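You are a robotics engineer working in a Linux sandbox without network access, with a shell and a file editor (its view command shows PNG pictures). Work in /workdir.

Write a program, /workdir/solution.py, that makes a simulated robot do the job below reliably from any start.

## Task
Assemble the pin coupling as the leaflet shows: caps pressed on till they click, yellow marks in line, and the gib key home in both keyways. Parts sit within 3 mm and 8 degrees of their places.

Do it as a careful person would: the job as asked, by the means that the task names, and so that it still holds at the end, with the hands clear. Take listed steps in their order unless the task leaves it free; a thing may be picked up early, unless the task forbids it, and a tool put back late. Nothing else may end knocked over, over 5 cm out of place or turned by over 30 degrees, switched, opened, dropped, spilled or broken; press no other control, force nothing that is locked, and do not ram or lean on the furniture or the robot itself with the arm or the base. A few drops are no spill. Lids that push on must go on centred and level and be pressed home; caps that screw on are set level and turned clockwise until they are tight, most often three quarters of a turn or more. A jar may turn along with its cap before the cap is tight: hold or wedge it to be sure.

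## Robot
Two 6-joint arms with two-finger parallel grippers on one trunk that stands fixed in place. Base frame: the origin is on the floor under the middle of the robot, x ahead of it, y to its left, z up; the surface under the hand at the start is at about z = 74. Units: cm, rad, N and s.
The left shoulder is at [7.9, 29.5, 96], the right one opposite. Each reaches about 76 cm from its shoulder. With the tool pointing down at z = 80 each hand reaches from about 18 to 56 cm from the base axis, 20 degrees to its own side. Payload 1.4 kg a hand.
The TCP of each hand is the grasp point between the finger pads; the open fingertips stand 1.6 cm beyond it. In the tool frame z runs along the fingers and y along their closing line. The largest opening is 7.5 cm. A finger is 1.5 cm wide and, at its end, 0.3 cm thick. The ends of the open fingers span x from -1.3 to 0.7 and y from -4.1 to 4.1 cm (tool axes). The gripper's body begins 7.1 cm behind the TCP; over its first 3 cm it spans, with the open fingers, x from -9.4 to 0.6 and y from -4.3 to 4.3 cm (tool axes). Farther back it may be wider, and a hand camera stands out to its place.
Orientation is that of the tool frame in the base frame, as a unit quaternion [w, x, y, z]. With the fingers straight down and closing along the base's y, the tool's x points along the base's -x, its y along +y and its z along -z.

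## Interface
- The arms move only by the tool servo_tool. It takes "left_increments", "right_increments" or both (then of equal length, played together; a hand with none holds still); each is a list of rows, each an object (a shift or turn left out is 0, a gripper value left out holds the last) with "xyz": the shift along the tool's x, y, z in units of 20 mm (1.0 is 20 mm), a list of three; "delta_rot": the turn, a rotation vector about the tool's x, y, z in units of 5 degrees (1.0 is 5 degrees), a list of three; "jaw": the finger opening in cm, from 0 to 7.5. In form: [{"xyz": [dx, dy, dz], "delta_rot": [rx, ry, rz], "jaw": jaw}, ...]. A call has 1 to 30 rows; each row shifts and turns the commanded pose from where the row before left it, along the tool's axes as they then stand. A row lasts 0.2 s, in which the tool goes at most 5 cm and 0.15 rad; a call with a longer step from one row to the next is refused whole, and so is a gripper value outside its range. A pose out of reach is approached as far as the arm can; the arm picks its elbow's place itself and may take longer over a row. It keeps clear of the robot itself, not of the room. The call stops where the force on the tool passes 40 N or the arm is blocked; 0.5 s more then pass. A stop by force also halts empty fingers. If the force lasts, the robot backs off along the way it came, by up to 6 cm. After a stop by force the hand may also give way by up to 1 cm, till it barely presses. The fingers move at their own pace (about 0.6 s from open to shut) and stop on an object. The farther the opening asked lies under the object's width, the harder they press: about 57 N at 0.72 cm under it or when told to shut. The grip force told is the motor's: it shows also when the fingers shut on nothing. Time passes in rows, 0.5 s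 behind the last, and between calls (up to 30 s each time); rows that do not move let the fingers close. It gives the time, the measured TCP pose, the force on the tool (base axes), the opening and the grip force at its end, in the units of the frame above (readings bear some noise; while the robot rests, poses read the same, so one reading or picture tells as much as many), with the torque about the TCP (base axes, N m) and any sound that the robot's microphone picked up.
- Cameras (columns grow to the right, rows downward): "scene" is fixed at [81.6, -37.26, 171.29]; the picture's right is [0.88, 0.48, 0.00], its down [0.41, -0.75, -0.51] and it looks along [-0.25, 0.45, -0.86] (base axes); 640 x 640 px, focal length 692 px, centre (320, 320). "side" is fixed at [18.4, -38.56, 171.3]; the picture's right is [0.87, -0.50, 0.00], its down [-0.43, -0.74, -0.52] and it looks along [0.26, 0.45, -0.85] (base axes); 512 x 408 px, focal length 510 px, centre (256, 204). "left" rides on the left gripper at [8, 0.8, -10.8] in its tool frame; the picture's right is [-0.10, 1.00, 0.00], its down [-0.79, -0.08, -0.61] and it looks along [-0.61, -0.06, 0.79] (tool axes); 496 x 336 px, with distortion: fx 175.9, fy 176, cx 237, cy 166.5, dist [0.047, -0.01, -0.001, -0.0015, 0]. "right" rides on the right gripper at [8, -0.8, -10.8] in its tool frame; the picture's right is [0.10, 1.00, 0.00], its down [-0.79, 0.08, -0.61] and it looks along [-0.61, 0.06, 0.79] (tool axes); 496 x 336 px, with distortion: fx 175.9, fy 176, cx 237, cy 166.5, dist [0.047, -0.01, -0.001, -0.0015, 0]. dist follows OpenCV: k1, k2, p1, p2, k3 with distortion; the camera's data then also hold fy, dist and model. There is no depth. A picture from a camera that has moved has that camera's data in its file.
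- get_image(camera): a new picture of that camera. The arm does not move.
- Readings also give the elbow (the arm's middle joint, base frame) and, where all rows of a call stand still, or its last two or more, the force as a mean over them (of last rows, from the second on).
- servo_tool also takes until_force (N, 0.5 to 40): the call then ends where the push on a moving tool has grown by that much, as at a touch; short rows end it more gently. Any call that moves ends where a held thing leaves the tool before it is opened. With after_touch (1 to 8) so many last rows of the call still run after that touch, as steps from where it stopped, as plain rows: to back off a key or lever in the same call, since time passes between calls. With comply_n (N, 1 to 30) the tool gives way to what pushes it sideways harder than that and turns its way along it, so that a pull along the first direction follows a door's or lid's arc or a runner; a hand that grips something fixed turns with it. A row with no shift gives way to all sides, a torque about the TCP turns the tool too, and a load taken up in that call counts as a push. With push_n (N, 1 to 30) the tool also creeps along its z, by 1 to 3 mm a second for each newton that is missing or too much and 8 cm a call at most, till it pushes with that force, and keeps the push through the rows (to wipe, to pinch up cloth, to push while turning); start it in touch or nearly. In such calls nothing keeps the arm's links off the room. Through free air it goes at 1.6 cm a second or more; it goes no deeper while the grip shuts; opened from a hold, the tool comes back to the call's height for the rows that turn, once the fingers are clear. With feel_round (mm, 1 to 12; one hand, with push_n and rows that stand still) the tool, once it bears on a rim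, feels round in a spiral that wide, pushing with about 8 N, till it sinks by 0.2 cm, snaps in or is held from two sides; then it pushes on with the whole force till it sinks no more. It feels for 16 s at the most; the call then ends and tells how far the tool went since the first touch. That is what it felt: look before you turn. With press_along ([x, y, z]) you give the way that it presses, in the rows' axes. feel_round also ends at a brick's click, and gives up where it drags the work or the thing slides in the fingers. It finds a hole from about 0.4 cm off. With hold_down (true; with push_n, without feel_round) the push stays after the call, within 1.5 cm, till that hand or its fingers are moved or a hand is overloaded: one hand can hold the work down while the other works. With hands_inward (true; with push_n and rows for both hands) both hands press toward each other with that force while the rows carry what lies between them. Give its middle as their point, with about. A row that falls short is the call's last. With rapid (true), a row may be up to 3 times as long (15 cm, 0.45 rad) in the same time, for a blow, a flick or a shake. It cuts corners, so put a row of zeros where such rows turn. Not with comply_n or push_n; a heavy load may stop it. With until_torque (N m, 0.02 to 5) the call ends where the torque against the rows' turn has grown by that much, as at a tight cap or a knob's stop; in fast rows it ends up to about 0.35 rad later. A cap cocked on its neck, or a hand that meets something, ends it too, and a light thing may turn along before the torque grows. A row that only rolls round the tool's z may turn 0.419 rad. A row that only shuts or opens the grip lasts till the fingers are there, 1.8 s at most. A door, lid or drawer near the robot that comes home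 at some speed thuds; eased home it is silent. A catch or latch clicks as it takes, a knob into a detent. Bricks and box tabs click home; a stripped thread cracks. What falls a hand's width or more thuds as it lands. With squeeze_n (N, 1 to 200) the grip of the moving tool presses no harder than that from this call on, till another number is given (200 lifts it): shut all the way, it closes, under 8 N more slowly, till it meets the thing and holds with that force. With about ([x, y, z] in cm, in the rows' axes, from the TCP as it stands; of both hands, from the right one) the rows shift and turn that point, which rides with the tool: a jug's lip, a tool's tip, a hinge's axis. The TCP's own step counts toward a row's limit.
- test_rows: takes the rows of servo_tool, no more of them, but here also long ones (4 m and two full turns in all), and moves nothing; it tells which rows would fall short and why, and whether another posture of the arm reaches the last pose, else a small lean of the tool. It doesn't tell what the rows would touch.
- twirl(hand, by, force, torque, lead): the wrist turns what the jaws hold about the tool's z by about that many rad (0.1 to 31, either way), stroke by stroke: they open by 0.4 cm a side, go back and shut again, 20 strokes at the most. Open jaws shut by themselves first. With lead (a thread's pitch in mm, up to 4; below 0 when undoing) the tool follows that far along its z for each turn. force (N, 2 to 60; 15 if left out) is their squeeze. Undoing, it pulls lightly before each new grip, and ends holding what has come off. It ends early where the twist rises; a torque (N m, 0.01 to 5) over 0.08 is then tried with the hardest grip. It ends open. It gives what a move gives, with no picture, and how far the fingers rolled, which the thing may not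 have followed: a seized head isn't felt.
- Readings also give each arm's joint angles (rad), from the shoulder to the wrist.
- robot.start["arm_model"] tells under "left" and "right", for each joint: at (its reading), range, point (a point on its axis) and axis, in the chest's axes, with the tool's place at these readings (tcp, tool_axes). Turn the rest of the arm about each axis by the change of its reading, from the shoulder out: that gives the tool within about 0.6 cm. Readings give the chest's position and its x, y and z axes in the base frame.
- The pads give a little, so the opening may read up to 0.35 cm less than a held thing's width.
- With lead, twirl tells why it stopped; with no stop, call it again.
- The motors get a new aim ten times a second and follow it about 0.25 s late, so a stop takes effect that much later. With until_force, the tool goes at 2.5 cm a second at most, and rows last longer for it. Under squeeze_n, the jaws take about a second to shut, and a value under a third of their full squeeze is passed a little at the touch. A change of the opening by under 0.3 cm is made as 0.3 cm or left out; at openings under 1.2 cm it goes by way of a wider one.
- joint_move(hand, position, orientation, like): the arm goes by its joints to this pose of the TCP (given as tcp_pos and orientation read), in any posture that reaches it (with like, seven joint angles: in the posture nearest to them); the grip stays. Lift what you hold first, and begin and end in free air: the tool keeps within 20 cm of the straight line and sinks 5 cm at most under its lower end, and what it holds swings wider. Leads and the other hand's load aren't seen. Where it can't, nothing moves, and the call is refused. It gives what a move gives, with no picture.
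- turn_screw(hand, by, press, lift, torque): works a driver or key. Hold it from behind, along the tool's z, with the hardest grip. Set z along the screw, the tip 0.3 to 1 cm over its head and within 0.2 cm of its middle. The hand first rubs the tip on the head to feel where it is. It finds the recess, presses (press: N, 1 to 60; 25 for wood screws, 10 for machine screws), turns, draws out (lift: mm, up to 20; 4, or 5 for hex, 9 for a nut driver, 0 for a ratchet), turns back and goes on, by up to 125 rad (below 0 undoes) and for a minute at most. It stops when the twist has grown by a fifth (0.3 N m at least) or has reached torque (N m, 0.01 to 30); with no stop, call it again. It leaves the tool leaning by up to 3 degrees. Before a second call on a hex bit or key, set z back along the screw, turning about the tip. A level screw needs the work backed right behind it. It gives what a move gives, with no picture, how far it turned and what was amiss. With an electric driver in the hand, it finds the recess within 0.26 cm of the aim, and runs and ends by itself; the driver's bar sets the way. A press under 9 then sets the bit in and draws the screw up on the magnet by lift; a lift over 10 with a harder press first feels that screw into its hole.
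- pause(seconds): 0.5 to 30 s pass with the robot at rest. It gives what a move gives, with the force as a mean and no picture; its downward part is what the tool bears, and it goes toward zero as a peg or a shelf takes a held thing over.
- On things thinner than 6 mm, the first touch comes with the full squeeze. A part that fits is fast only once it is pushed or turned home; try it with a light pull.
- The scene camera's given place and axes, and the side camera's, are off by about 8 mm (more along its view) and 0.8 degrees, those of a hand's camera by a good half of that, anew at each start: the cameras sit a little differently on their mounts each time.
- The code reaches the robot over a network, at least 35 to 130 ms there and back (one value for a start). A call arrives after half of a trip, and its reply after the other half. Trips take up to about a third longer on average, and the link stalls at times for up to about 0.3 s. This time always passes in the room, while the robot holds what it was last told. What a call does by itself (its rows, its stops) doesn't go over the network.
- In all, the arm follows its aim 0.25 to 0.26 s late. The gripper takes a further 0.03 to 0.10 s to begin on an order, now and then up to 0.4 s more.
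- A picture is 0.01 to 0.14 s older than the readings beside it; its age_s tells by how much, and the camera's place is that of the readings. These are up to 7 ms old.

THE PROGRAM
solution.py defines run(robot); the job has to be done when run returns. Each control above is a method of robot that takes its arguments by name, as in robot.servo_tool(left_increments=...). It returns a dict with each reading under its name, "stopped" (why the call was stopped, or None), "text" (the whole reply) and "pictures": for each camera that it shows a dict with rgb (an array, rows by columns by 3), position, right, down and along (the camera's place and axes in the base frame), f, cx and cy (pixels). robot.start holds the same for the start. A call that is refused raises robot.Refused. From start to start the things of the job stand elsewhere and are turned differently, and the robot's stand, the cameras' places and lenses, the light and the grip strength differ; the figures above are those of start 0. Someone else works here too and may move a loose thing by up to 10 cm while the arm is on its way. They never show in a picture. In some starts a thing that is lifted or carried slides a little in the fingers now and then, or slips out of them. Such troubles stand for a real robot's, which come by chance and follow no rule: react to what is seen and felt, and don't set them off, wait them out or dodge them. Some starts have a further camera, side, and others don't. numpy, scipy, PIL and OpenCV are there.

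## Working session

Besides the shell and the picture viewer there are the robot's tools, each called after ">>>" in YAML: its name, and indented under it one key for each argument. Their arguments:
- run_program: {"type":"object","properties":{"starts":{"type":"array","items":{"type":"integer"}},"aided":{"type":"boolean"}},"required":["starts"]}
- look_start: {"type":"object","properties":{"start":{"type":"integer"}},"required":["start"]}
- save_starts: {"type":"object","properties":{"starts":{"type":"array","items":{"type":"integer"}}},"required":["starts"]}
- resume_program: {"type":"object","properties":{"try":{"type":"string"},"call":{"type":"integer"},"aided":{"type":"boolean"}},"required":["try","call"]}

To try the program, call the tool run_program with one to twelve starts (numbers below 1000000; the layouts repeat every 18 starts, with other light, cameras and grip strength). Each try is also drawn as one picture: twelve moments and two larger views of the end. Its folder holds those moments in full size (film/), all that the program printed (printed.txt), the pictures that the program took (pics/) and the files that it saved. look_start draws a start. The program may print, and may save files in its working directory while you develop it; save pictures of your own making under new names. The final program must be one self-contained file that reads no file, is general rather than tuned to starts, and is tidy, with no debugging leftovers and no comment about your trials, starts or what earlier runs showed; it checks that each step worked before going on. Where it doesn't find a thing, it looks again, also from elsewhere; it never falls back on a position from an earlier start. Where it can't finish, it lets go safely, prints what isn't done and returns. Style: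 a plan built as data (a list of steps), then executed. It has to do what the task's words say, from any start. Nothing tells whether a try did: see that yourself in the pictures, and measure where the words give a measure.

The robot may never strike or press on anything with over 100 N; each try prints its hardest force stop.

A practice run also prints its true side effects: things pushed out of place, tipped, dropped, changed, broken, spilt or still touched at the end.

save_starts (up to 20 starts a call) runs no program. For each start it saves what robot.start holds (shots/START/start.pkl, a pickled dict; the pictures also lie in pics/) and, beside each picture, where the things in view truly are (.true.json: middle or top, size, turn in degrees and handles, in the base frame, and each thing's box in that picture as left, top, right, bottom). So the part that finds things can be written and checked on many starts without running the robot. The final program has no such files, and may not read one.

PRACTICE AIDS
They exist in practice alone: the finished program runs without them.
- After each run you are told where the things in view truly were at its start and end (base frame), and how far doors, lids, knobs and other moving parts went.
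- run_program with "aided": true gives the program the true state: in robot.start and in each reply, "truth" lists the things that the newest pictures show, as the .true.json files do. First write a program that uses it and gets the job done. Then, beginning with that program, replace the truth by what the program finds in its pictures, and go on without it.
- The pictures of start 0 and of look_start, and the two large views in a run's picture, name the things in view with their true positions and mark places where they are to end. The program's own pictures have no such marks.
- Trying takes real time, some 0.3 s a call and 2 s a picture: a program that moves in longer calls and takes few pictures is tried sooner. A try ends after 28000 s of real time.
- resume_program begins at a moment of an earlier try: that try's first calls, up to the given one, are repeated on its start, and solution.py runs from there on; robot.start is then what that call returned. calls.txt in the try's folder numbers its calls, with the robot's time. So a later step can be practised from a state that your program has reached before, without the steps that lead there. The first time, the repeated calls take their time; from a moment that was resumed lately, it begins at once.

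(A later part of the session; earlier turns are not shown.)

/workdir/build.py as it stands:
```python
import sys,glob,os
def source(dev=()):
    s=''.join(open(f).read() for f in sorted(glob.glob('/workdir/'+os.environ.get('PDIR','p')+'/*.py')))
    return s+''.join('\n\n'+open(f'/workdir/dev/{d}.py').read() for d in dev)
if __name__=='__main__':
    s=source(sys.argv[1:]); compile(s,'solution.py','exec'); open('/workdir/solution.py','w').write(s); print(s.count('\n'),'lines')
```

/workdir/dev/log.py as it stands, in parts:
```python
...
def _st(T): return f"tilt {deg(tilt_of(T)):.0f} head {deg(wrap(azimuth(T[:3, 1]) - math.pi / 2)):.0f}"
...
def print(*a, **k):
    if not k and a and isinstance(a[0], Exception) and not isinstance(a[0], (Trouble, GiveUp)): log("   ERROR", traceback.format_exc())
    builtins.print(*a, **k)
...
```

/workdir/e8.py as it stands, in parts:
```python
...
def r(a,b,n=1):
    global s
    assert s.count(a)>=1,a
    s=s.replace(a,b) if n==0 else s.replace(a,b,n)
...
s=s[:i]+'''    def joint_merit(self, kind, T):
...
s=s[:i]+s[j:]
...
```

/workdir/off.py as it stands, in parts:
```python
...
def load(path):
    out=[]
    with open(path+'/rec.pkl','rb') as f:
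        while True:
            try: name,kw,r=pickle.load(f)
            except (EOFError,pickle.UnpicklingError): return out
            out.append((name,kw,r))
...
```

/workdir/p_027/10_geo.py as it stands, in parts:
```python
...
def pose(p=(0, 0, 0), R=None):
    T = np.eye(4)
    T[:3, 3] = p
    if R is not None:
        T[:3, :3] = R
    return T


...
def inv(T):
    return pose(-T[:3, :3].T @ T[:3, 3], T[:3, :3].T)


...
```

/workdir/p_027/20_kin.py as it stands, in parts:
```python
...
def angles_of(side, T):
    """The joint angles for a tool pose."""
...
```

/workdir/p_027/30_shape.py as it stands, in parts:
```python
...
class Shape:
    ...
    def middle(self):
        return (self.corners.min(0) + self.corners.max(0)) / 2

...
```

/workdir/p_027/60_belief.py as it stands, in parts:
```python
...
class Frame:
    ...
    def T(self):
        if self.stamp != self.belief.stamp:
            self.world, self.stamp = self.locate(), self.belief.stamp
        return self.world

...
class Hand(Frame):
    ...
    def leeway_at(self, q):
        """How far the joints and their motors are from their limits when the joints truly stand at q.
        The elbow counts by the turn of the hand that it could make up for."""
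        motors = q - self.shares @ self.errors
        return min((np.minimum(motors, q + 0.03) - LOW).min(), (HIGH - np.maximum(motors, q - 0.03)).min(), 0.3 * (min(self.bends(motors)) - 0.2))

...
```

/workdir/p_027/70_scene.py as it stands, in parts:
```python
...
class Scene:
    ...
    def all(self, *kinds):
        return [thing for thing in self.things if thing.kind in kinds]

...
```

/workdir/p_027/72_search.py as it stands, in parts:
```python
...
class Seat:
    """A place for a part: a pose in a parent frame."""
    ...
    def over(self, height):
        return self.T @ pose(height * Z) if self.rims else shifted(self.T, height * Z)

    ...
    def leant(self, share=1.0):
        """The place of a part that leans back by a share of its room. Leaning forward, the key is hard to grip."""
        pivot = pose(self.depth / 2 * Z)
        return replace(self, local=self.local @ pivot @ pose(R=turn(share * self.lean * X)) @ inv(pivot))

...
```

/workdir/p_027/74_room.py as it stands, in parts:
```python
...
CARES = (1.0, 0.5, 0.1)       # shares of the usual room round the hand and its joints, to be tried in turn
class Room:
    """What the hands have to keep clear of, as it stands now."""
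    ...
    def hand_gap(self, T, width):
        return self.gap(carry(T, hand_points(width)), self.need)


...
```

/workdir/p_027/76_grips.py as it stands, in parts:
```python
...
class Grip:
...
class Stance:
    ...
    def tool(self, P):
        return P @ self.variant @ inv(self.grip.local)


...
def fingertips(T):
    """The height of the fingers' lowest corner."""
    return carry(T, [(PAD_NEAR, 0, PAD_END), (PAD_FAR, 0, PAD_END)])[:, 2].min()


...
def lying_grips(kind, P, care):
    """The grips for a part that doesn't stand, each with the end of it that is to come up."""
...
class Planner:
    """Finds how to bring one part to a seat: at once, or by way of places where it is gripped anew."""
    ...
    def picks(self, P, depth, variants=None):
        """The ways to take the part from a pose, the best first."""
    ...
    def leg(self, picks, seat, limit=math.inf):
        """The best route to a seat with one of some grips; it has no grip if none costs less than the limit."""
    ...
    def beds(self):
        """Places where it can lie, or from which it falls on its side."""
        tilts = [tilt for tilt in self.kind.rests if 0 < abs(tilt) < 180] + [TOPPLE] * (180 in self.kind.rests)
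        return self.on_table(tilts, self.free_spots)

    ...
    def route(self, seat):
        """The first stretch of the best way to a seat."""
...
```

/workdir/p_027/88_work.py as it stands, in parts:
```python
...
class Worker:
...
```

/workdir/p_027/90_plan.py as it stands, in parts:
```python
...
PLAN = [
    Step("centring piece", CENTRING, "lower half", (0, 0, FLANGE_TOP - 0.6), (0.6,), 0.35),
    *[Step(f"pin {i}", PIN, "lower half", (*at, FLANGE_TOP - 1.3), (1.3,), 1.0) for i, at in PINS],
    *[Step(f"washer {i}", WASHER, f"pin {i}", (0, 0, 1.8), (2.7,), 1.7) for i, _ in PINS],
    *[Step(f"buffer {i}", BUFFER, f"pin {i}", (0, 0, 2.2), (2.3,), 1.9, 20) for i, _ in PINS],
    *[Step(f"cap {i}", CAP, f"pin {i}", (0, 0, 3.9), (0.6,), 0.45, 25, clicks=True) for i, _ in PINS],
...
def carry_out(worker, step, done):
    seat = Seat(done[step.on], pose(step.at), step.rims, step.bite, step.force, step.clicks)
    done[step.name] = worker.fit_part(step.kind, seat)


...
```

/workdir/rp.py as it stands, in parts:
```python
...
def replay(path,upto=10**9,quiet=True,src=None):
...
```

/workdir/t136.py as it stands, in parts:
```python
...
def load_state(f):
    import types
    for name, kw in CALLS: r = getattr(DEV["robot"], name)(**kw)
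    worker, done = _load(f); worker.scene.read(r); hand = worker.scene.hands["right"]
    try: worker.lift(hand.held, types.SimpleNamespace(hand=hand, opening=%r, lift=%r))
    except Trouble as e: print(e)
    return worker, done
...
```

View /workdir/v/a1.png

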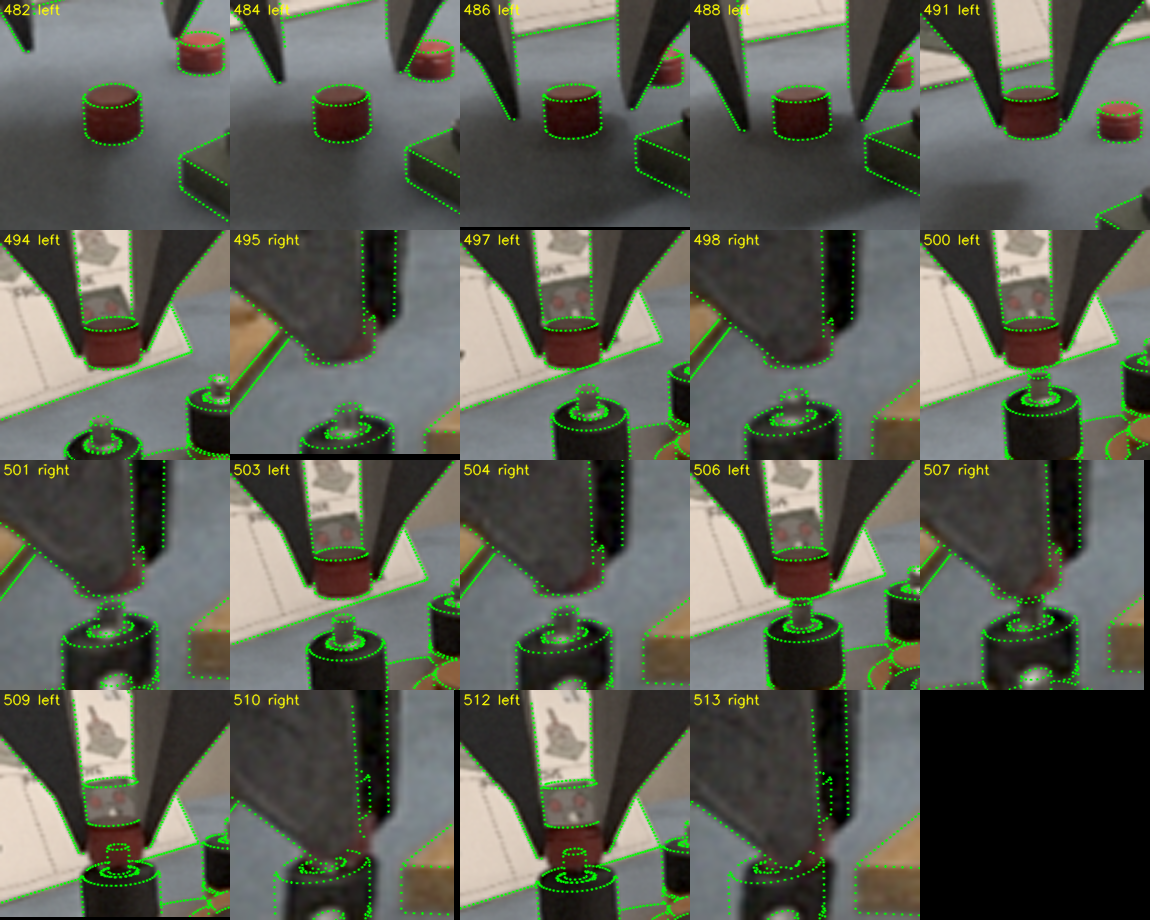

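```bash
cd /workdir && cat t140.py; cat > t142.py <<'E'
"t142 RUN STATE kind: why no route"
import sys,rp,pickle,time
from off import np,source
run,state,name=sys.argv[1:4]
ns=rp.replay('runs/'+run,1,quiet=True,src=source(['rec','log']))
ns['DEV']['robot']=ns['ROBOT']
worker,done=ns['load_state'](open('runs/'+run+'/'+state,'rb'))
globals().update({k:v for k,v in ns.items() if not k.startswith('__')})
sc=worker.scene
for t in sc.things: print(t.kind.name,t.state,t.middle.round(1),t.T[:3,2].round(2),round(t.merit,2),t.checked,t.is_sure)
step=[s for s in PLAN if s.name not in done][0] if hasattr(PLAN[0],'name') else None
print(step)
E
python3 -W ignore t142.py 027_start178 state_576_cap4.pkl cap 2>&1 | tail -40 | cut -c1-200; cat p/90_plan.py
```

```text
"t140 STEP RUN...: the route chosen at the saved state of a step"
import sys,rp,glob,time
from off import np,source
for run in sys.argv[2:]:
    ns=rp.replay('runs/'+run,10**9,quiet=False,src=source(['rec','log']))
    ns['DEV']['robot']=ns['ROBOT']; globals().update({k:v for k,v in ns.items() if not k.startswith('__') and k!='run'})
    name=sys.argv[1]; step=[s for s in PLAN if s.name.replace(' ','')==name][0]
    f=glob.glob('runs/'+run+'/state_*_'+name+'.pkl')
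    if not f: continue
    worker,done=load_state(open(f[0],'rb')); sc=worker.scene; sc.shunned=[]
    seat=Seat(done[step.on], pose(step.at), step.rims, step.bite, step.force, step.clicks)
    for t in [t for t in sc.all(step.kind) if t.state=='loose']:
        t0=time.time()
        for care in CARES:
            pl=Planner(sc,t,care); r=pl.route(seat)
            if r.pick: break
        if not r.pick: print(run,'NONE'); continue
        put=pl.put(r.pick.hand,r.pick.grip,r.seat); T=put.tool(r.seat.T)
        txt=''
        if r.seat is not seat and r.seat.rims:
            second=pl.leg(pl.picks(seat.T,seat.depth)[:40],replace(r.seat.leant(),lean=0)); txt='then '+second.pick.hand.name+' '+_st(second.pick.tool(seat.T)) if second.pick else ''
        print(run,'care',care,'cost %.1f'%r.cost,r.pick.hand.name,'hold',step.kind.holds.index(r.pick.grip.hold),_st(r.pick.tool(t.T)),'->',r.seat.parent and r.seat.parent.kind.name,_st(T),txt,'%.1fs'%(time.time()-t0))


# ---------------------------------------------------------------- the plan

@dataclass
class Step:
    name: str
    kind: Kind
    on: str          # the step whose part carries it
    at: tuple        # its place in that part's frame
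    rims: tuple      # the rest is as in Seat
    bite: float
    force: float = 0.0
    clicks: bool = False


PINS = list(enumerate(sorted(PIN_PLACES), 1))
PLAN = [
    Step("centring piece", CENTRING, "lower half", (0, 0, FLANGE_TOP - 0.6), (0.6,), 0.35),
    *[Step(f"pin {i}", PIN, "lower half", (*at, FLANGE_TOP - 1.3), (1.3,), 1.0) for i, at in PINS],
    *[Step(f"washer {i}", WASHER, f"pin {i}", (0, 0, 1.8), (2.7,), 1.7) for i, _ in PINS],
    *[Step(f"buffer {i}", BUFFER, f"pin {i}", (0, 0, 2.2), (2.3,), 1.9, 20) for i, _ in PINS],
    *[Step(f"cap {i}", CAP, f"pin {i}", (0, 0, 3.9), (0.6,), 0.45, 25, clicks=True) for i, _ in PINS],
    Step("upper half", UPPER, "lower half", (0, 0, FLANGE_TOP + 1.0), (2.75, 1.5), 1.2),
    Step("shaft", SHAFT, "upper half", (0, 0, 0.6), (2.8,), 2.4),
    Step("gib key", KEY, "upper half", (0, 1.02, HUB_TOP - 2.5), (5.9, 2.5), 2.1, 20),
]


def find_base(worker):
    worker.lookout.first_look()
    for swing in (0.0, 0.5, -0.5):
        worker.lookout.survey(swing)
        if worker.scene.all(BASE):
            return worker.scene.all(BASE)[0]
    raise GiveUp("the lower half can't be found")


def carry_out(worker, step, done):
    seat = Seat(done[step.on], pose(step.at), step.rims, step.bite, step.force, step.clicks)
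    done[step.name] = worker.fit_part(step.kind, seat)


def run(robot):
    worker, done = Worker(robot), {}
    try:
        done["lower half"] = find_base(worker)
        for step in PLAN:
            carry_out(worker, step, done)
    except GiveUp as reason:
        print(reason)
    finally:
        worker.stand_down()
        left = [step.name for step in PLAN if step.name not in done]
        print("Not done: " + ", ".join(left) if left else "The coupling is assembled.")
```

```bash
cd /workdir && cat > t142.py <<'E'
"t142 RUN STATE: why no route"
import sys,rp,glob,time
from off import np,source
run,name=sys.argv[1:3]
ns=rp.replay('runs/'+run,10**9,quiet=False,src=source(['rec','log']))
ns['DEV']['robot']=ns['ROBOT']; globals().update({k:v for k,v in ns.items() if not k.startswith('__') and k!='run'})
step=[s for s in PLAN if s.name.replace(' ','')==name][0]
worker,done=load_state(open(glob.glob('runs/'+run+'/state_*_'+name+'.pkl')[0],'rb')); sc=worker.scene; sc.shunned=[]
seat=Seat(done[step.on], pose(step.at), step.rims, step.bite, step.force, step.clicks)
for t in sc.things:
    if t.state=='loose': print(t.kind.name,t.middle.round(1),t.T[:3,2].round(2),round(t.merit,2),t.checked,t.is_sure)
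for t in [t for t in sc.all(step.kind) if t.state=='loose']:
    for care in CARES:
        t0=time.time(); pl=Planner(sc,t,care); picks=pl.picks(t.T,t.depth)
        print(care,len(picks),'grips',len(lying_grips(t.kind,t.T,care)),[(p.hand.name,_st(p.tool(t.T)),round(p.cost,1)) for p in picks[:6]],len(pl.free_spots))
        firsts=sorted((pl.leg(picks[:30],bed) for bed in pl.beds()),key=lambda r:r.cost)
        print('  firsts',sum(bool(r.pick) for r in firsts),'route',pl.route(seat).cost,round(time.time()-t0,1))
E
python3 -W ignore t142.py 027_start178 cap4 2>&1 | tail -40 | cut -c1-400; cat p/60_belief.py | sed -n 95,249p
```

```text
upper half [57.  -7.6 75.6] [ 0. -0.  1.] 1.8 True True
gib key [50.2 23.5 76.5] [-0.01 -0.03  1.  ] 1.11 True False
shaft [57.2 44.7 77.1] [ 0. -0.  1.] 1.37 True True
cap [ 40.9 -19.5  74.6] [-0. -0. -1.] 1.82 True True
1.0 235 grips 336 [('right', 'tilt 15 head 21', np.float64(1.1)), ('right', 'tilt 15 head 7', np.float64(1.1)), ('right', 'tilt 15 head 37', np.float64(1.1)), ('right', 'tilt 15 head -9', np.float64(1.2)), ('right', 'tilt 25 head 21', np.float64(1.2)), ('right', 'tilt 25 head 7', np.float64(1.2))] 12
  firsts 0 route inf 9.0
0.5 238 grips 336 [('right', 'tilt 15 head 21', np.float64(0.9)), ('right', 'tilt 15 head 7', np.float64(0.9)), ('right', 'tilt 15 head 37', np.float64(0.9)), ('right', 'tilt 15 head -9', np.float64(0.9)), ('right', 'tilt 25 head 21', np.float64(1.0)), ('right', 'tilt 25 head 7', np.float64(1.0))] 12
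  firsts 0 route inf 7.9
0.1 266 grips 336 [('right', 'tilt 15 head 21', np.float64(0.7)), ('right', 'tilt 15 head 7', np.float64(0.7)), ('right', 'tilt 15 head 37', np.float64(0.7)), ('right', 'tilt 15 head -9', np.float64(0.7)), ('right', 'tilt 25 head 21', np.float64(0.8)), ('right', 'tilt 25 head 7', np.float64(0.8))] 12
  firsts 0 route inf 7.4
        self.local = self.local @ V
        self.belief.stamp += 1

    def reset(self, local, spread, parent=None):
        """Forgets what was known of it."""
        self.belief.loosen(self.at, spread, 0.0)
        self.local, self.parent = local, parent
        self.belief.stamp += 1


class Thing(Frame):
    def __init__(self, belief, kind, local, spread, parent=None):
        super().__init__(belief, local, spread, parent)
        self.kind, self.state, self.merit = kind, "loose" if kind.holds else "fixed", 0.0
        self.turn_known = kind is not SHAFT
        self.checked = False     # whether it is sure how it rests
        self.depth = 0.0         # how far it has to be lifted to come free

    @property
    def middle(self):
        return carry(self.T, self.kind.shape.middle)

    @property
    def is_sure(self):
        return self.merit >= (FAIR_MERIT if self.checked or not self.kind.holds else SURE_MERIT)


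OFFSETS = np.radians([0.6, 0.6, 0.6, 2.5, 2.0, 2.5])        # how far each joint may be from its motor's angle
SAGS = np.radians([0.3, 0.0, 0.4, 0.8])                     # how far joints 2 to 5 give under their usual load
DRIFT = np.radians([0.1, 0.12, 0.15, 0.25, 0.25, 0.25])     # how far each joint strays from the model with posture
STRETCH = np.array([0, -0.4, 0.8, -0.4, 0, 0])              # and more where the true and the reckoned bend differ
JITTER = np.radians([0.11, 0.06, 0.06, 0.09, 0.08, 0.08])   # and from one move to the next
PLAY = np.radians([0.11, 0, 0, 0, 0, 0])                    # how far its link trails its reading
LAG = np.radians([0.03, 0.2, 0.07, 0.21, 0.2, 0.2])         # and its reading its command

# The robot tells the tool's place with a fixed shift, which makes up for the offsets in its usual posture.
SHIFT, SHIFT_RATES = (0, 0, 0.3), np.degrees([[0, 0.3, 0.6, 0.42, 0, 0], [0] * 6, [0, 0.3, 0.23, -0.06, 0, 0]])


class Hand(Frame):
    """The true tool frame of one arm. Its errors: a shift, 6 joint offsets, 4 sags and 6 passing joint errors."""

    def __init__(self, belief, name, reply):
        sizes = np.diag(np.r_[0.25, 0.3, 0.2, OFFSETS, np.radians([0.5] * 4), DRIFT])
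        sizes[:3, 3:9] = SHIFT_RATES * OFFSETS
        super().__init__(belief, None, sizes @ sizes.T)
        self.name, self.side = name, SIDES[name]
        self.errors, self.play, self.lag = np.r_[SHIFT, np.zeros(6), SAGS, np.zeros(6)], np.zeros(6), np.zeros(6)
        self.held, self.hold, self.finger_looks = None, None, 0
        self.read(reply)
        self.idle = self.force     # what the force reads while nothing pushes on the hand
        self.camera = Frame(belief, mount_of(self.side), spread_of(0.3, 0.3, 0.7, 0.45, 0.45, 0.45), self)

    def read(self, reply):
        w, x, y, z = reply[self.name + "_orientation"]
        self.told = pose(reply[self.name + "_tcp_pos"], Rotation.from_quat([x, y, z, w]).as_matrix())
        self.width, self.force = reply[self.name + "_grip_width"], np.array(reply[self.name + "_ft_force"])
        self.correct(0.0)
        self.shares = self.shares_at(self.q)
        self.belief.stamp += 1

    def correct(self, errors):
        self.errors = self.errors + errors
        self.q = angles_of(self.side, shifted(self.told, self.errors[:3]))     # of the motors

    def shares_at(self, q):
        """How each of the arm's errors adds to each joint's angle."""
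        tool, places, axes = chain(self.side, q)
        rates = sag_rates(places, axes, tool, self.held.kind.mass if self.held else 0.0)
        return np.c_[np.zeros((6, 3)), np.eye(6), np.eye(6)[:, 1:5] * rates, np.eye(6)]

    @property
    def true_q(self):
        return self.q + self.shares @ self.errors - self.play

    def locate(self):
        tool, self.places, self.axes = chain(self.side, self.true_q)
        return tool

    def rates(self):
        self.locate()
        J = np.zeros((6, len(self.belief.P)))
        J[:, self.at] = np.r_[np.cross(self.places, self.axes).T, self.axes.T] @ self.shares
        J[:3, self.at[:3]] = np.eye(3)
        return J

    def stir(self, travel, strain=1.0):
        """After a move in which the joints went that far, the passing errors are known less well."""
        keep = 0.97 * math.exp(-norm(travel) / 0.6)
        self.errors[-6:] *= keep
        stretch = STRETCH * np.subtract(*self.bends(self.q)) ** 2
        drift = np.diag(DRIFT ** 2) + np.outer(stretch, stretch)
        self.belief.loosen(self.at[-6:], (1 - keep ** 2) * drift + np.diag(strain * JITTER) ** 2, keep)
        self.belief.stamp += 1

    def reading_for(self, q):
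        """Where the motors stand, but for their play, when the joints truly stand at q."""
        return q - self.shares_at(q - self.shares @ self.errors) @ self.errors

    def bends(self, q):
        """The elbow's bend when the motors stand at q: as it is, and as the robot reckons it from the pose that it tells."""
        (x, y, z), bend = self.errors[:3], q[2] - FOREARM_BEND
        out = UPPER_ARM * math.sin(q[1]) + FOREARM * math.sin(q[1] + bend) - x * math.cos(q[0]) - y * math.sin(q[0])
        return bend, bend_for(out, UPPER_ARM * math.cos(q[1]) + FOREARM * math.cos(q[1] + bend) - z)

    def leeway_at(self, q):
        """How far the joints and their motors are from their limits when the joints truly stand at q.
        The elbow counts by the turn of the hand that it could make up for."""
        motors = q - self.shares @ self.errors
        return min((np.minimum(motors, q + 0.03) - LOW).min(), (HIGH - np.maximum(motors, q - 0.03)).min(), 0.3 * (min(self.bends(motors)) - 0.2))

    @property
    def shape(self):
        return gripper(round(self.width, 2))

    def bears(self):
        """Whether the hand has come to rest on something."""
        return (self.force - self.idle)[2] > 6

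    def grips(self, hold):
        return 0.7 * hold.width - 0.2 < self.width < hold.width + 0.3

    def balls(self, q=None):
        """The balls round the arm at true joint angles, and round where its motors then put it."""
        q = self.true_q if q is None else q
        return np.array([arm_balls(self.side, q), arm_balls(self.side, q - self.shares @ self.errors)])

    def slip(self, shift, angle, along_sight=0.0):
        """The spread of the held part if it slides and turns between the pads, and more so where the hand's camera can't tell."""
        pads = inv(self.held.local) @ pose(carry(self.held.local, self.hold.pinch))
        sight = np.r_[along_sight * unit(carry(inv(self.held.local), self.camera.local[:3, 3]) - self.hold.pinch), 0, 0, 0]
        return spread_in(pads, spread_of(shift, 0.1 * shift, shift, 0.1 * angle, angle, 0.1 * angle)) + np.outer(sight, sight)

    def allow_slip(self, *sizes):
        self.held.loosen(self.slip(*sizes))


def arm_balls(side, q):
    """Balls that take in an arm: x, y, z and radius."""
    tool, places, axes = chain(side, q)
    links = [(places[1], places[2], 4.5), (places[2], places[3], 5.5), (places[3], places[4], 5.0),
             (places[4], carry(tool, (-4.4, 0, -7)), 5.5)]
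    balls = [np.r_[a + (b - a) * s, r] for a, b, r in links for s in np.linspace(0, 1, int(norm(b - a) / 4) + 2)]
    hand = [(-1.5, 0, -2, 3.8), (-4.4, 4, -6.5, 4.5), (-4.4, -4, -6.5, 4.5), (3.5, 0, -12, 1.8), (8.4, 0, -11.8, 2.5)]
    balls.append(np.r_[places[4] + WRIST_MOTOR * axes[4], 3.5])
    return np.array(balls + [np.r_[carry(tool, b[:3]), b[3]] for b in hand])


def arm_shape(side, q):
    """An arm's links, the motor on its wrist and its camera, roughly, in the base frame."""
    tool, places, axes = chain(side, q)
    star = np.vstack([np.eye(3), -np.eye(3), unit(block((-1, 1), (-1, 1), (-1, 1)).corners)])
    links = [(a, b, 5.0) for a, b in zip(places[1:4], places[2:5])] + [(places[4], places[4] + WRIST_MOTOR * axes[4], 4.5)]
    return Shape(*[Hull(np.vstack([a + r * star, b + r * star])) for a, b, r in links],
                 *[Hull(carry(tool, solid.corners)) for solid in HAND_CAMERA])
```

```bash
cd /workdir && cat > t143.py <<'E'
"t143 RUN STATE upto: at each failing stance_at, tell why"
import sys,rp,io,pickle,traceback
from off import np,source
run,state,upto=sys.argv[1],sys.argv[2],int(sys.argv[3]); n0=int(state.split('_')[1])
ns=rp.replay('runs/'+run,upto,quiet=False,src=source(['rec','log']))
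rob=ns['ROBOT']; ns['DEV']['robot']=rob
while rob.n<n0: pickle.load(rob.f); rob.n+=1
worker,done=ns['load_state'](open('runs/'+run+'/'+state,'rb'))
globals().update({k:v for k,v in ns.items() if not k.startswith('__') and k not in('run','state')})
class Stop(BaseException): pass
nx=rob.next
def next_(w,k):
    try: return nx(w,k)
    except rp.End: raise Stop()
rob.next=next_
old=Worker.stance_at
def sa(self,hand,seat):
    try: return old(self,hand,seat)
    except Trouble:
        grip=Grip(hand.hold,hand.held.local); room=Room(self.scene,hand.held,0.1)
        for nm,P in (('up',seat.over(0)),('up+1',seat.over(1)),('leant',seat.leant().over(0)),('leant+1',seat.leant().over(1))):
            T=P@inv(grip.local); q=angles_of(hand.side,T)
            print('WHY',nm,_st(T),T[:3,3].round(1),'leeway %.3f'%hand.leeway_at(q),q.round(2),'gap %.2f %.2f'%(room.hand_gap(T,0.6),room.hand_gap(T,1.1)),'tips %.2f'%fingertips(T))
        raise
Worker.stance_at=sa
try:
    for step in PLAN:
        if step.name not in done: carry_out(worker,step,done)
except Stop: print('ended',rob.n)
E
time python3 -W ignore t143.py 027_start173 state_756_gibkey.pkl 810 2>&1 | grep -E 'WHY|TROUBLE|PUT|ended|Error' | cut -c1-200; cat p/80_motion.py
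```

```text
[767 852s] PUT gib key [32.74 13.4  74.64] (1.4,) pin rack
[800 900s] PUT gib key [45.67 -7.64 81.17] (5.9, 2.5) upper half
[804 907s]    TROUBLE no room to put the gib key in as it is held
WHY up tilt 34 head 89 [45.7 -8.8 85.4] leeway 0.298 [0.37 0.62 1.54 0.75 0.56 1.11] gap -0.38 -0.24 tips 83.72
WHY up+1 tilt 34 head 89 [45.7 -8.8 86.4] leeway 0.292 [0.37 0.61 1.51 0.78 0.56 1.11] gap -0.28 -0.15 tips 84.72
WHY leant tilt 34 head 89 [45.7 -8.8 85.4] leeway 0.298 [0.37 0.62 1.54 0.75 0.56 1.11] gap -0.38 -0.24 tips 83.72
WHY leant+1 tilt 34 head 89 [45.7 -8.8 86.4] leeway 0.292 [0.37 0.61 1.51 0.78 0.56 1.11] gap -0.28 -0.15 tips 84.72
[804 907s] PUT gib key [32.78 13.59 74.71] (1.4,) pin rack
[808 914s]    TROUBLE no room to put the gib key in as it is held
WHY up tilt 16 head 60 [33.  13.8 78.8] leeway 0.150 [1.01 1.02 1.06 0.77 0.03 0.02] gap 0.89 0.89 tips 77.04
WHY up+1 tilt 16 head 60 [33.  13.8 79.8] leeway 0.145 [1.01 1.01 1.04 0.8  0.03 0.02] gap 1.89 1.89 tips 78.04
WHY leant tilt -2 head 59 [33.5 14.6 78.5] leeway -0.408 [ 1.01  1.85 -0.56  1.88  0.02  0.02] gap 0.75 0.75 tips 76.89
WHY leant+1 tilt -2 head 59 [33.7 14.9 79.5] leeway -0.444 [ 1.01  1.85 -0.6   1.92  0.02  0.02] gap 1.71 1.70 tips 77.84
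[808 914s] PUT gib key [32.  0. 74.] () None
ended 811


# ---------------------------------------------------------------- moving

TAKE_UP = rad(0.03)       # a joint's play is taken up for a move longer than this
LEAST_TURN = rad(1.2)     # the wrist's friction swallows a smaller turn
STIFFNESS = 13.0          # N for each cm that the hand is pushed up from its aim
TOUCH_FORCE = 8.0
ELBOW_PACE = 0.012        # rad a row: a nearly straight arm swerves if its true and its reckoned bend part faster


class Trouble(Exception):
    """A step didn't go as it should."""


class GiveUp(Exception):
    """A step can't be done."""


def rows_through(hand, aims):
    """The rows of servo_tool that lead from the first of some joint angles through the others."""
    rows, stations = [], [(chain(hand.side, q)[0], np.subtract(*np.maximum(hand.bends(q), 0))) for q in aims]
    for (a, was), (b, then) in zip(stations, stations[1:]):
        step = twist_of(inv(a) @ b)
        n = math.ceil(max(norm(step[:3]) / 4.8, norm(step[3:]) / 0.145, abs(then - was) / ELBOW_PACE, 0.1))
        rows += [{"xyz": (turn(-i * step[3:] / n) @ step[:3] / n / 2).tolist(),
                  "delta_rot": (np.degrees(step[3:]) / n / 5).tolist()} for i in range(n)]
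    return rows


def trailing(behind, way, most):
    """How far something that follows the joints loosely is behind them after they have gone a way."""
    for step in np.diff(way, axis=0):
        behind = np.clip(behind + step, -most, most)
    return behind


def steadied(hand, T, point):
    """A tool pose with the hand's present turn if that is too near to mend; a point in its frame keeps its place."""
    R = hand.T[:3, :3]
    return T if norm(turn_of(R.T @ T[:3, :3])) > LEAST_TURN else pose(carry(T, point) - R @ point, R)


class Motion:
    """Moves the hands to true poses, making up for the arms' errors, play and friction."""

    def __init__(self, robot, scene):
        self.robot, self.scene, self.clicked = robot, scene, False

    def other(self, hand):
        return next(other for other in self.scene.hands.values() if other is not hand)

    def call(self, hand, rows, **options):
        """Plays some rows and takes in the readings. Returns whether it went unstopped."""
        before = hand.q
        try:
            reply = self.robot.servo_tool(**{hand.name + "_increments": rows}, **options)
        except self.robot.Refused as refusal:
            raise Trouble(f"a move was refused: {refusal}") from None
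        self.scene.read(reply)
        self.clicked |= any(sound in str(reply.get("heard")) for sound in ("snap", "click"))
        hand.play = trailing(hand.play, [before, hand.q], PLAY)
        hand.lag = np.where(abs(hand.q - before) > TAKE_UP, np.sign(hand.q - before) * LAG, hand.lag)
        hand.stir(hand.q - before, 3 if reply["stopped"] or "push_n" in options else 1)
        if hand.held and not hand.grips(hand.hold):
            self.scene.lose(hand.held)
            name, hand.held = hand.held.kind.name, None
            raise Trouble(f"the {name} left the fingers")
        return not reply["stopped"]

    def play(self, hand, way, jaw=None, **options):
        """Takes a hand through true joint angles. Returns whether it got there."""
        q, (play, lag), first = hand.true_q, (hand.play, hand.lag), (hand.play, hand.lag)
        readings, aims = [hand.q], [hand.q + lag]
        for target in way:
            sense = np.sign(target - q)
            q, play, lag = np.where(abs(target - q) > TAKE_UP, (target, sense * PLAY, sense * LAG), (q, play, lag))
            readings.append(hand.reading_for(target) + play)
            aims.append(readings[-1] + lag)
        rows = rows_through(hand, aims)
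        if jaw is not None:
            rows[0]["jaw"] = float(min(jaw, 7.5))
        if not all(self.call(hand, rows[at:at + 30], **options) for at in range(0, len(rows), 30)):
            return False
        hand.play, hand.lag = trailing(first[0], readings[:-1] + [hand.q], PLAY), trailing(first[1], aims, LAG)
        self.scene.belief.stamp += 1
        return norm((chain(hand.side, way[-1])[0] - hand.T)[:3, 3]) < 1.5

    def jaw(self, hand, width, **options):
        self.call(hand, [{"jaw": float(min(width, 7.5))}], **options)

    def line(self, hand, *poses, step=1.0, partly=False, **options):
        """Goes straight from pose to pose; if partly, no farther than the arm reaches."""
        way = [q for a, b in zip((hand.T, *poses), poses) for q in straight(hand.side, a, b, step)]
        least = min(-0.035, hand.leeway_at(hand.true_q) - 0.005)
        within = list(takewhile(lambda q: hand.leeway_at(q) > least, way))
        if len(within) < len(way) and not partly:
            raise Trouble(f"the {hand.name} hand can't reach that far")
        return bool(within) and self.play(hand, within, **options)

    def lower(self, hand, T, force, step=0.3, up=Z):
        """Goes level to over a pose and then down to it, unless it touches something first."""
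        return self.line(hand, shifted(T, up * (up @ (hand.T - T)[:3, 3])), T, step=step, until_force=force)

    def rise(self, hand, free, height, up=Z):
        """Draws the hand straight up until it is free, and on to a height; a load on it swallows part of a lift."""
        clear, goal = shifted(hand.T, free * up), hover_of(hand, hand.T, height)
        for _ in range(3):
            self.line(hand, *[clear] * bool(hand.T[2, 3] < clear[2, 3]), goal, step=0.7, partly=True)
            if hand.T[2, 3] > goal[2, 3] - 0.5:
                return

    def press(self, hand, force, up, **options):
        """Pushes down with a force and takes the load off again."""
        self.call(hand, [{"xyz": [0, 0, 0]}] * 5, push_n=force, press_along=(-up @ hand.T[:3, :3]).tolist(), **options)
        load = (hand.force - hand.idle) @ up
        if load > 4:
            self.line(hand, shifted(hand.T, (load - 2) / STIFFNESS * up))

    def travel(self, hand, T, then=None, jaw=None):
        """Goes to a pose by a clear way. The other hand makes room there, and at the pose that comes then."""
        other, needed = self.other(hand), balls_at(hand, T, T if then is None else then)
        for attempt, care in enumerate((1.0, 1.0, 0.5, 0.1)):
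            if attempt or balls_gap(other.balls(), needed) < ARM_GAP:
                if not self.park(other, needed, 5.0 * attempt) or attempt > 2:
                    self.park(hand)
                    self.park(other, needed, 5.0 * attempt)
            way = find_way(Room(self.scene), hand, other, T, max(hand.width, jaw or 0), care)
            if way and self.play(hand, way, jaw):
                return
            needed = np.concatenate([needed, hand.balls()], axis=1)
        raise Trouble(f"no way for the {hand.name} hand")

    def park(self, hand, needed=None, spare=0.0):
        """Draws a hand back, so far that the balls that the other arm needs are free, if it can with some to spare."""
        room = Room(self.scene)
        parks = [(math.inf if needed is None else balls_gap(balls_at(hand, T), needed) - ARM_GAP, T)
                 for T in parks_of(hand.side) if room.hand_gap(T, hand.width) > 1]
        for care, (gap, T) in product(CARES, sorted(parks, key=lambda park: max(spare - park[0], 0))):
            if gap > 0 and norm((hand.T - T)[:3, 3]) < 2:
                return True
            way = gap > 0 and find_way(room, hand, self.other(hand), T, hand.width, care)
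            if way:
                return self.play(hand, way)
        return False

    def park_both(self):
        """Returns whether both hands are drawn back."""
        left, right = self.scene.hands.values()
        return (self.park(left) & self.park(right)) or (self.park(left) & self.park(right))
real	0m7.846s
user	0m7.640s
sys	0m0.268s
```

```bash
cd /workdir && cat dev/log.py | cut -c1-220 | head -90; grep -n "rests\|rolls" p/*.py | cut -c1-170
```

```text
LOG = open("log.txt", "a") if "OFFLINE" not in globals() else sys.stdout
DEV = {}
def log(*a):
    r = DEV["robot"]
    print(f"[{r.n} {r.clock:.0f}s]", *a, file=LOG, flush=True)
def _wrap(cls, name, before=None, after=None):
    f = getattr(cls, name)
    def g(self, *a, **k):
        if before: before(self, *a, **k)
        r = f(self, *a, **k)
        if after: after(self, r, *a, **k)
        return r
    setattr(cls, name, g)
def _sig(t, o): return np.sqrt(np.diag(t.doubt(o)))[:3] * 10
def _st(T): return f"tilt {deg(tilt_of(T)):.0f} head {deg(wrap(azimuth(T[:3, 1]) - math.pi / 2)):.0f}"
_wrap(Worker, "grasp", before=lambda s, t, st: log("PICK", t.kind.name, t.T[:3, 3], "lying" * (not is_upright(t.T)), st.hand.name, _st(st.tool(t.T)), "open", round(st.opening, 2), "cost", round(st.cost, 1)),
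      after=lambda s, r, t, st: log(" picked w", st.hand.width, "grip err mm/deg", twist_of(inv(st.grip.local) @ t.local) * ([10] * 3 + [57.3] * 3)))
_wrap(Worker, "put", before=lambda s, h, seat: log("PUT", h.held.kind.name, seat.T[:3, 3], seat.rims, seat.parent and seat.parent.kind.name))
_wrap(Worker, "judge", after=lambda s, r, se, t, p: log(" judge", round(r, 2), [round(float(Search(s.scene, [v], t).worth()[0]), 2) for v in se], "at", offset(t, p) * 10, "lean", round(deg(angle_between(t.T[:3, 2], Z))))
_wrap(Worker, "insert", after=lambda s, r, h, *a, **k: log(" insert ->", r, k))
_wrap(Worker, "press_again", before=lambda s, t, seat: log("AGAIN", t.kind.name, offset(t, seat) * 10))
_wrap(Lookout, "confirm", after=lambda s, v, h, t, *a: log("  confirm", t.T[:3, 3], "rate/sur", t in v.seen and (round(float(v.seen[t].rate), 2), round(float(v.seen[t].surprise), 1)), "sig", _sig(t, h)))
_wrap(Lookout, "find_keyway", after=lambda s, r, t: log(" KEYWAY", round(deg(azimuth(t.T[:3, 1])), 1), "base", round(deg(azimuth(s.scene.all(BASE)[0].T[:3, 1])), 1)))
def _obs(s, views, h, seat, t):
    o = inv(seat.T) @ t.T
    log("  obs off", seat.T[:3, :3] @ o[:3, 3] * 10, "lean", round(deg(angle_between(o[:3, 2], Z)), 1), ("yaw %.1f" % deg(azimuth(o[:3, 0]))) * t.kind.keyed, "sig", _sig(t, seat.parent),
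        " | ".join(" ".join(f"{x.kind.name[:3]}:{f.rate:.2f}/{f.surprise:.0f}" for x, f in v.seen.items() if x in (t, seat.parent) or x.kind is BASE) for v in views))
_wrap(Worker, "observe", after=_obs)
def _call(s, _, h, rows, **k):
    r = DEV["robot"].last
    extra = [l for l in r["text"].split("\n") if not l.split(":")[0].strip() in r and l.strip() and "joints allow" not in l]
    new = {k: v for k, v in r.items() if k not in DEV["robot"].start and k != "stopped" and "allow" not in k and "mean" not in k and "so far" not in k}
    if r["stopped"] or extra or new or "push_n" in k: log("   STOP", k, str(r["stopped"])[:260].replace("the force on the tool changed by as much as was asked; the commanded pose now lies on the row's line, as far along 
_wrap(Motion, "call", after=_call)
_wrap(Lookout, "watch", after=lambda s, r, h, T, *a: log("  watch from", s.motion.other(h).camera.T[:3, 3] - T[:3, 3], h.name, _st(T)))
def _things(s, r, *a, **k): log("SEARCHED", [(t.kind.name[:6], t.T[:2, 3].round().astype(int).tolist(), round(float(t.merit), 1)) for t in s.scene.things if t.state != "seated"])
_wrap(Lookout, "search", after=_things)
def _found(s, t, v, uv, kinds, *a):
    if len(s.views) <= 3 and s.scene.all(LEAFLET) or t and not t.checked:
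        log(" FOUND" if len(s.views) > 3 else " INSPECTED", t and (t.kind.name, t.middle, "axis", t.T[:3, 2], round(float(t.merit), 2), [round(float(v.seen[t].rate), 2) if t in v.seen else None for v in s.views[:3]]))
_wrap(Search, "explain", after=_found)
_wrap(Scene, "forget", before=lambda s, t: log("   forget", t.kind.name, t.T[:3, 3]))
_wrap(Scene, "mind_turn", before=lambda s, v, h: DEV.update(was=h.held.local.copy()), after=lambda s, r, v, h: norm(DEV["was"] - h.held.local) > 1e-6 and log("   TURNED", twist_of(inv(DEV["was"]) @ h.held.local) * (10, 1
import builtins
def print(*a, **k):
    if not k and a and isinstance(a[0], Exception) and not isinstance(a[0], (Trouble, GiveUp)): log("   ERROR", traceback.format_exc())
    builtins.print(*a, **k)
_init = Trouble.__init__
Trouble.__init__ = lambda s, *a: (_init(s, *a), log("   TROUBLE", *a))[0]
if "STEPS" in globals(): PLAN = PLAN[:STEPS]
_SHARED = {f"{k.name}{i}": x for k in FIXTURES + PARTS + (LEAFLET,) for i, x in enumerate((k, *k.holds))}
_SHARED.update({c.__name__: c for c in (Worker, Scene, Motion, Lookout, Belief, Frame, Thing, Hand, Seat)})
def save_state(worker, done, path):
    p = pickle.Pickler(open(path, "wb")); ids = {id(v): k for k, v in _SHARED.items()}; ids[id(DEV["robot"])] = "robot"
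    p.persistent_id = lambda o: ids.get(id(o)); p.dump((worker, done))
def load_state(f):
    p = pickle.Unpickler(f); p.persistent_load = lambda k: DEV["robot"] if k == "robot" else _SHARED[k]
    return p.load()
_carry = carry_out
def carry_out(worker, step, done):
    if step.name in done: return
    log("STEP", step.name)
    try:
        if "OFFLINE" not in globals(): save_state(worker, done, f"state_{DEV['robot'].n}_{step.name.replace(' ', '')}.pkl")
    except Exception as e: log("NOSTATE", repr(e))
    _carry(worker, step, done)
_run = run
def run(robot):
    DEV["robot"] = robot = Recorder(robot) if "OFFLINE" not in globals() else robot
    try:
        if "STATE" in globals() and robot.start["clock"] > 5:
            import base64, io, zlib
            worker, done = load_state(io.BytesIO(zlib.decompress(base64.b64decode(STATE))))
            try:
                for step in PLAN: carry_out(worker, step, done)
            finally: worker.stand_down()
        else: _run(robot)
    except Exception as e:
        if type(e).__name__ == "End": raise
        log(traceback.format_exc()); print("EXC", repr(e))
p/40_parts.py:105:    rests: tuple = (0,)      # the tilts, in degrees, at which it can rest on a table
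p/40_parts.py:106:    rolls: tuple = (0,)      # and the turns about its own axis with which it can lie
p/40_parts.py:133:CENTRING = Kind("centring piece", centring_piece(), "tan", rests=(0, 43, 90), two_way=True, slant=15,
p/40_parts.py:135:PIN = Kind("pin", pin(), "grey", 4, rests=(0, 98.5), wobble=1.2,
p/40_parts.py:140:BUFFER = Kind("buffer", ring(1.6, 0.51, 0.14, 0.5), "dark", 4, rests=(0, 90), two_way=True, slant=29,
p/40_parts.py:142:CAP = Kind("cap", cap(), "red", 4, rests=(0, 90, 180), slant=29, ends=((0, -1, True), (1.1, 1, False)),
p/40_parts.py:147:SHAFT = Kind("shaft", shaft(), "grey", rests=(0, 90), keyed=True, two_way=True, mass=0.15,
p/40_parts.py:150:KEY = Kind("gib key", gib_key(), "dull", rests=(90,), rolls=(0, 90, 180), keyed=True, also=("dark", "grey"),
p/60_belief.py:110:        self.checked = False     # whether it is sure how it rests
p/72_search.py:40:    return min(abs(deg(angle_between(T[:3, 2], Z)) - abs(tilt)) for tilt in kind.rests) < 0.6
p/72_search.py:144:        for roll, tilt, leaning in product(kind.rolls, kind.rests, (0, 1) if self.gaps[11:-11, 11:-11, 3:].min() < 0.5 else (0,)):
p/72_search.py:317:        poses = [(T, sources[0]) for T in poses] + [(T, source) for source, tilt, roll in product(sources, kind.rests, kind.rolls) if tilt
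p/72_search.py:337:        uprights = [kind for kind in kinds if 0 in kind.rests]
p/76_grips.py:194:        if 0 in self.kind.rests or anyhow:
p/76_grips.py:198:    def on_table(self, tilts, spots, rolls=None):
p/76_grips.py:200:                for p in spots for angles in product(rolls or self.kind.rolls, tilts, range(0, 360, 30))]
p/76_grips.py:204:        tilts = [tilt for tilt in self.kind.rests if 0 < abs(tilt) < 180] + [TOPPLE] * (180 in self.kind.rests)
p/84_lookout.py:126:        """Looks closely at a part from three sides and finds anew what it is and how it rests, if it is there."""
```

```bash
cd /workdir && cat rp.py | head -50; grep -n "def source" -A8 off.py; cat t141.py
```

```text
"replay(path) -> namespace of that run's own program; ns['go']() plays it"
import sys,pickle,io
import numpy as np,cv2
class End(Exception): pass
class Replay:
    class Refused(Exception): pass
    def __init__(s,path,upto=10**9):
        s.f=open(path+'/rec.pkl','rb'); s.n=0; s.clock=0; s.upto=upto; s.start=s.next('start',{}); s.n=0
    def next(s,want,kw):
        try: name,k,r=pickle.load(s.f)
        except (EOFError,pickle.UnpicklingError): raise End()
        s.n+=1
        if s.n>s.upto: raise End()
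        if name!=want or (name=='get_image' and k!=kw): print('DIVERGED at',s.n,name,k if name=='get_image' else '',want); raise End()
        if 'refused' in r: raise s.Refused(r['refused'])
        r=dict(r); s.clock=r.get('clock',s.clock); s.kw=k
        if r.get('pictures'): r['pictures']={c:{**p,'rgb':cv2.imdecode(p['rgb'],cv2.IMREAD_COLOR)} for c,p in r['pictures'].items()}
        s.last=r
        return r
    def __getattr__(s,name): return lambda **kw: s.next(name,kw)
def replay(path,upto=10**9,quiet=True,src=None):
    ns={'OFFLINE':True,'__name__':'sol'}
    import types; m=types.ModuleType('sol'); m.__dict__.update(ns); sys.modules['sol']=m; ns=m.__dict__
    exec(compile(src or open(path+'/solution.py').read(),path+'/solution.py','exec'),ns)
    if quiet: ns['LOG']=io.StringIO(); ns['print']=lambda *a,**k:None
    rob=ns['ROBOT']=Replay(path,upto)
    def go():
        try: ns['run'](rob)
        except End: pass
    ns['go']=go
    return ns
def snapshots(path,upto=10**9):
    "what each look had: picture, camera pose, things, hands"
    ns=replay(path,upto); out=[]; look=ns['Scene'].look; rob=ns['ROBOT']
    def hook(S,camera,*wanted,**k):
        before={id(t):t.T.copy() for t in S.things}
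        v=look(S,camera,*wanted,**k); p=dict(rob.last['pictures'][camera]); p['rgb']=cv2.imencode('.png',p['rgb'])[1]
        out.append(dict(n=rob.n,camera=camera,picture=p,T=v.frame.T.copy(),colour=v.table_colour,truth=rob.last.get('truth'),
            things=[dict(kind=t.kind.name,T=t.T.copy(),before=before.get(id(t)),state=t.state,wanted=t in wanted,id=id(t),doubt=t.doubt(v.frame),fit=(v.seen[t].seen,v.seen[t].rate,v.seen[t].surprise) if t in v.seen else None) for t in S.things],
            hands={n:dict(T=h.T.copy(),q=h.q.copy(),true_q=h.true_q.copy(),width=h.width,play=h.play.copy(),errors=h.errors.copy(),held=h.held and id(h.held),force=h.force) for n,h in S.hands.items()}))
        return v
    ns['Scene'].look=hook; ns['go']()
    pickle.dump(out,open(path+'/snap.pkl','wb'))
if __name__=='__main__':
    for p in sys.argv[1:]: snapshots(p); print(p,'ok')
"t141 RUN STATEFILE upto: go on with the run's own code up to a call and write dev/state.py"
import sys,rp,io,pickle,base64,zlib
run,state,upto=sys.argv[1],sys.argv[2],int(sys.argv[3]); n0=int(state.split('_')[1])
ns=rp.replay('runs/'+run,upto,quiet=True)
rob=ns['ROBOT']; ns['DEV']['robot']=rob
while rob.n<n0: pickle.load(rob.f); rob.n+=1
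worker,done=ns['load_state'](open('runs/'+run+'/'+state,'rb'))
class Stop(BaseException): pass
nx=rob.next
def next_(w,k):
    try: return nx(w,k)
    except rp.End: raise Stop()
rob.next=next_
try:
    for step in ns['PLAN']: ns['carry_out'](worker,step,done)
except Stop: print('ended',rob.n,list(done)[-1])
ns['save_state'](worker,done,'v/st.pkl')
open('dev/state.py','w').write('STATE = %r\nSTEPS = %d\n'%(base64.b64encode(zlib.compress(open('v/st.pkl','rb').read())).decode(),len(done)))
```

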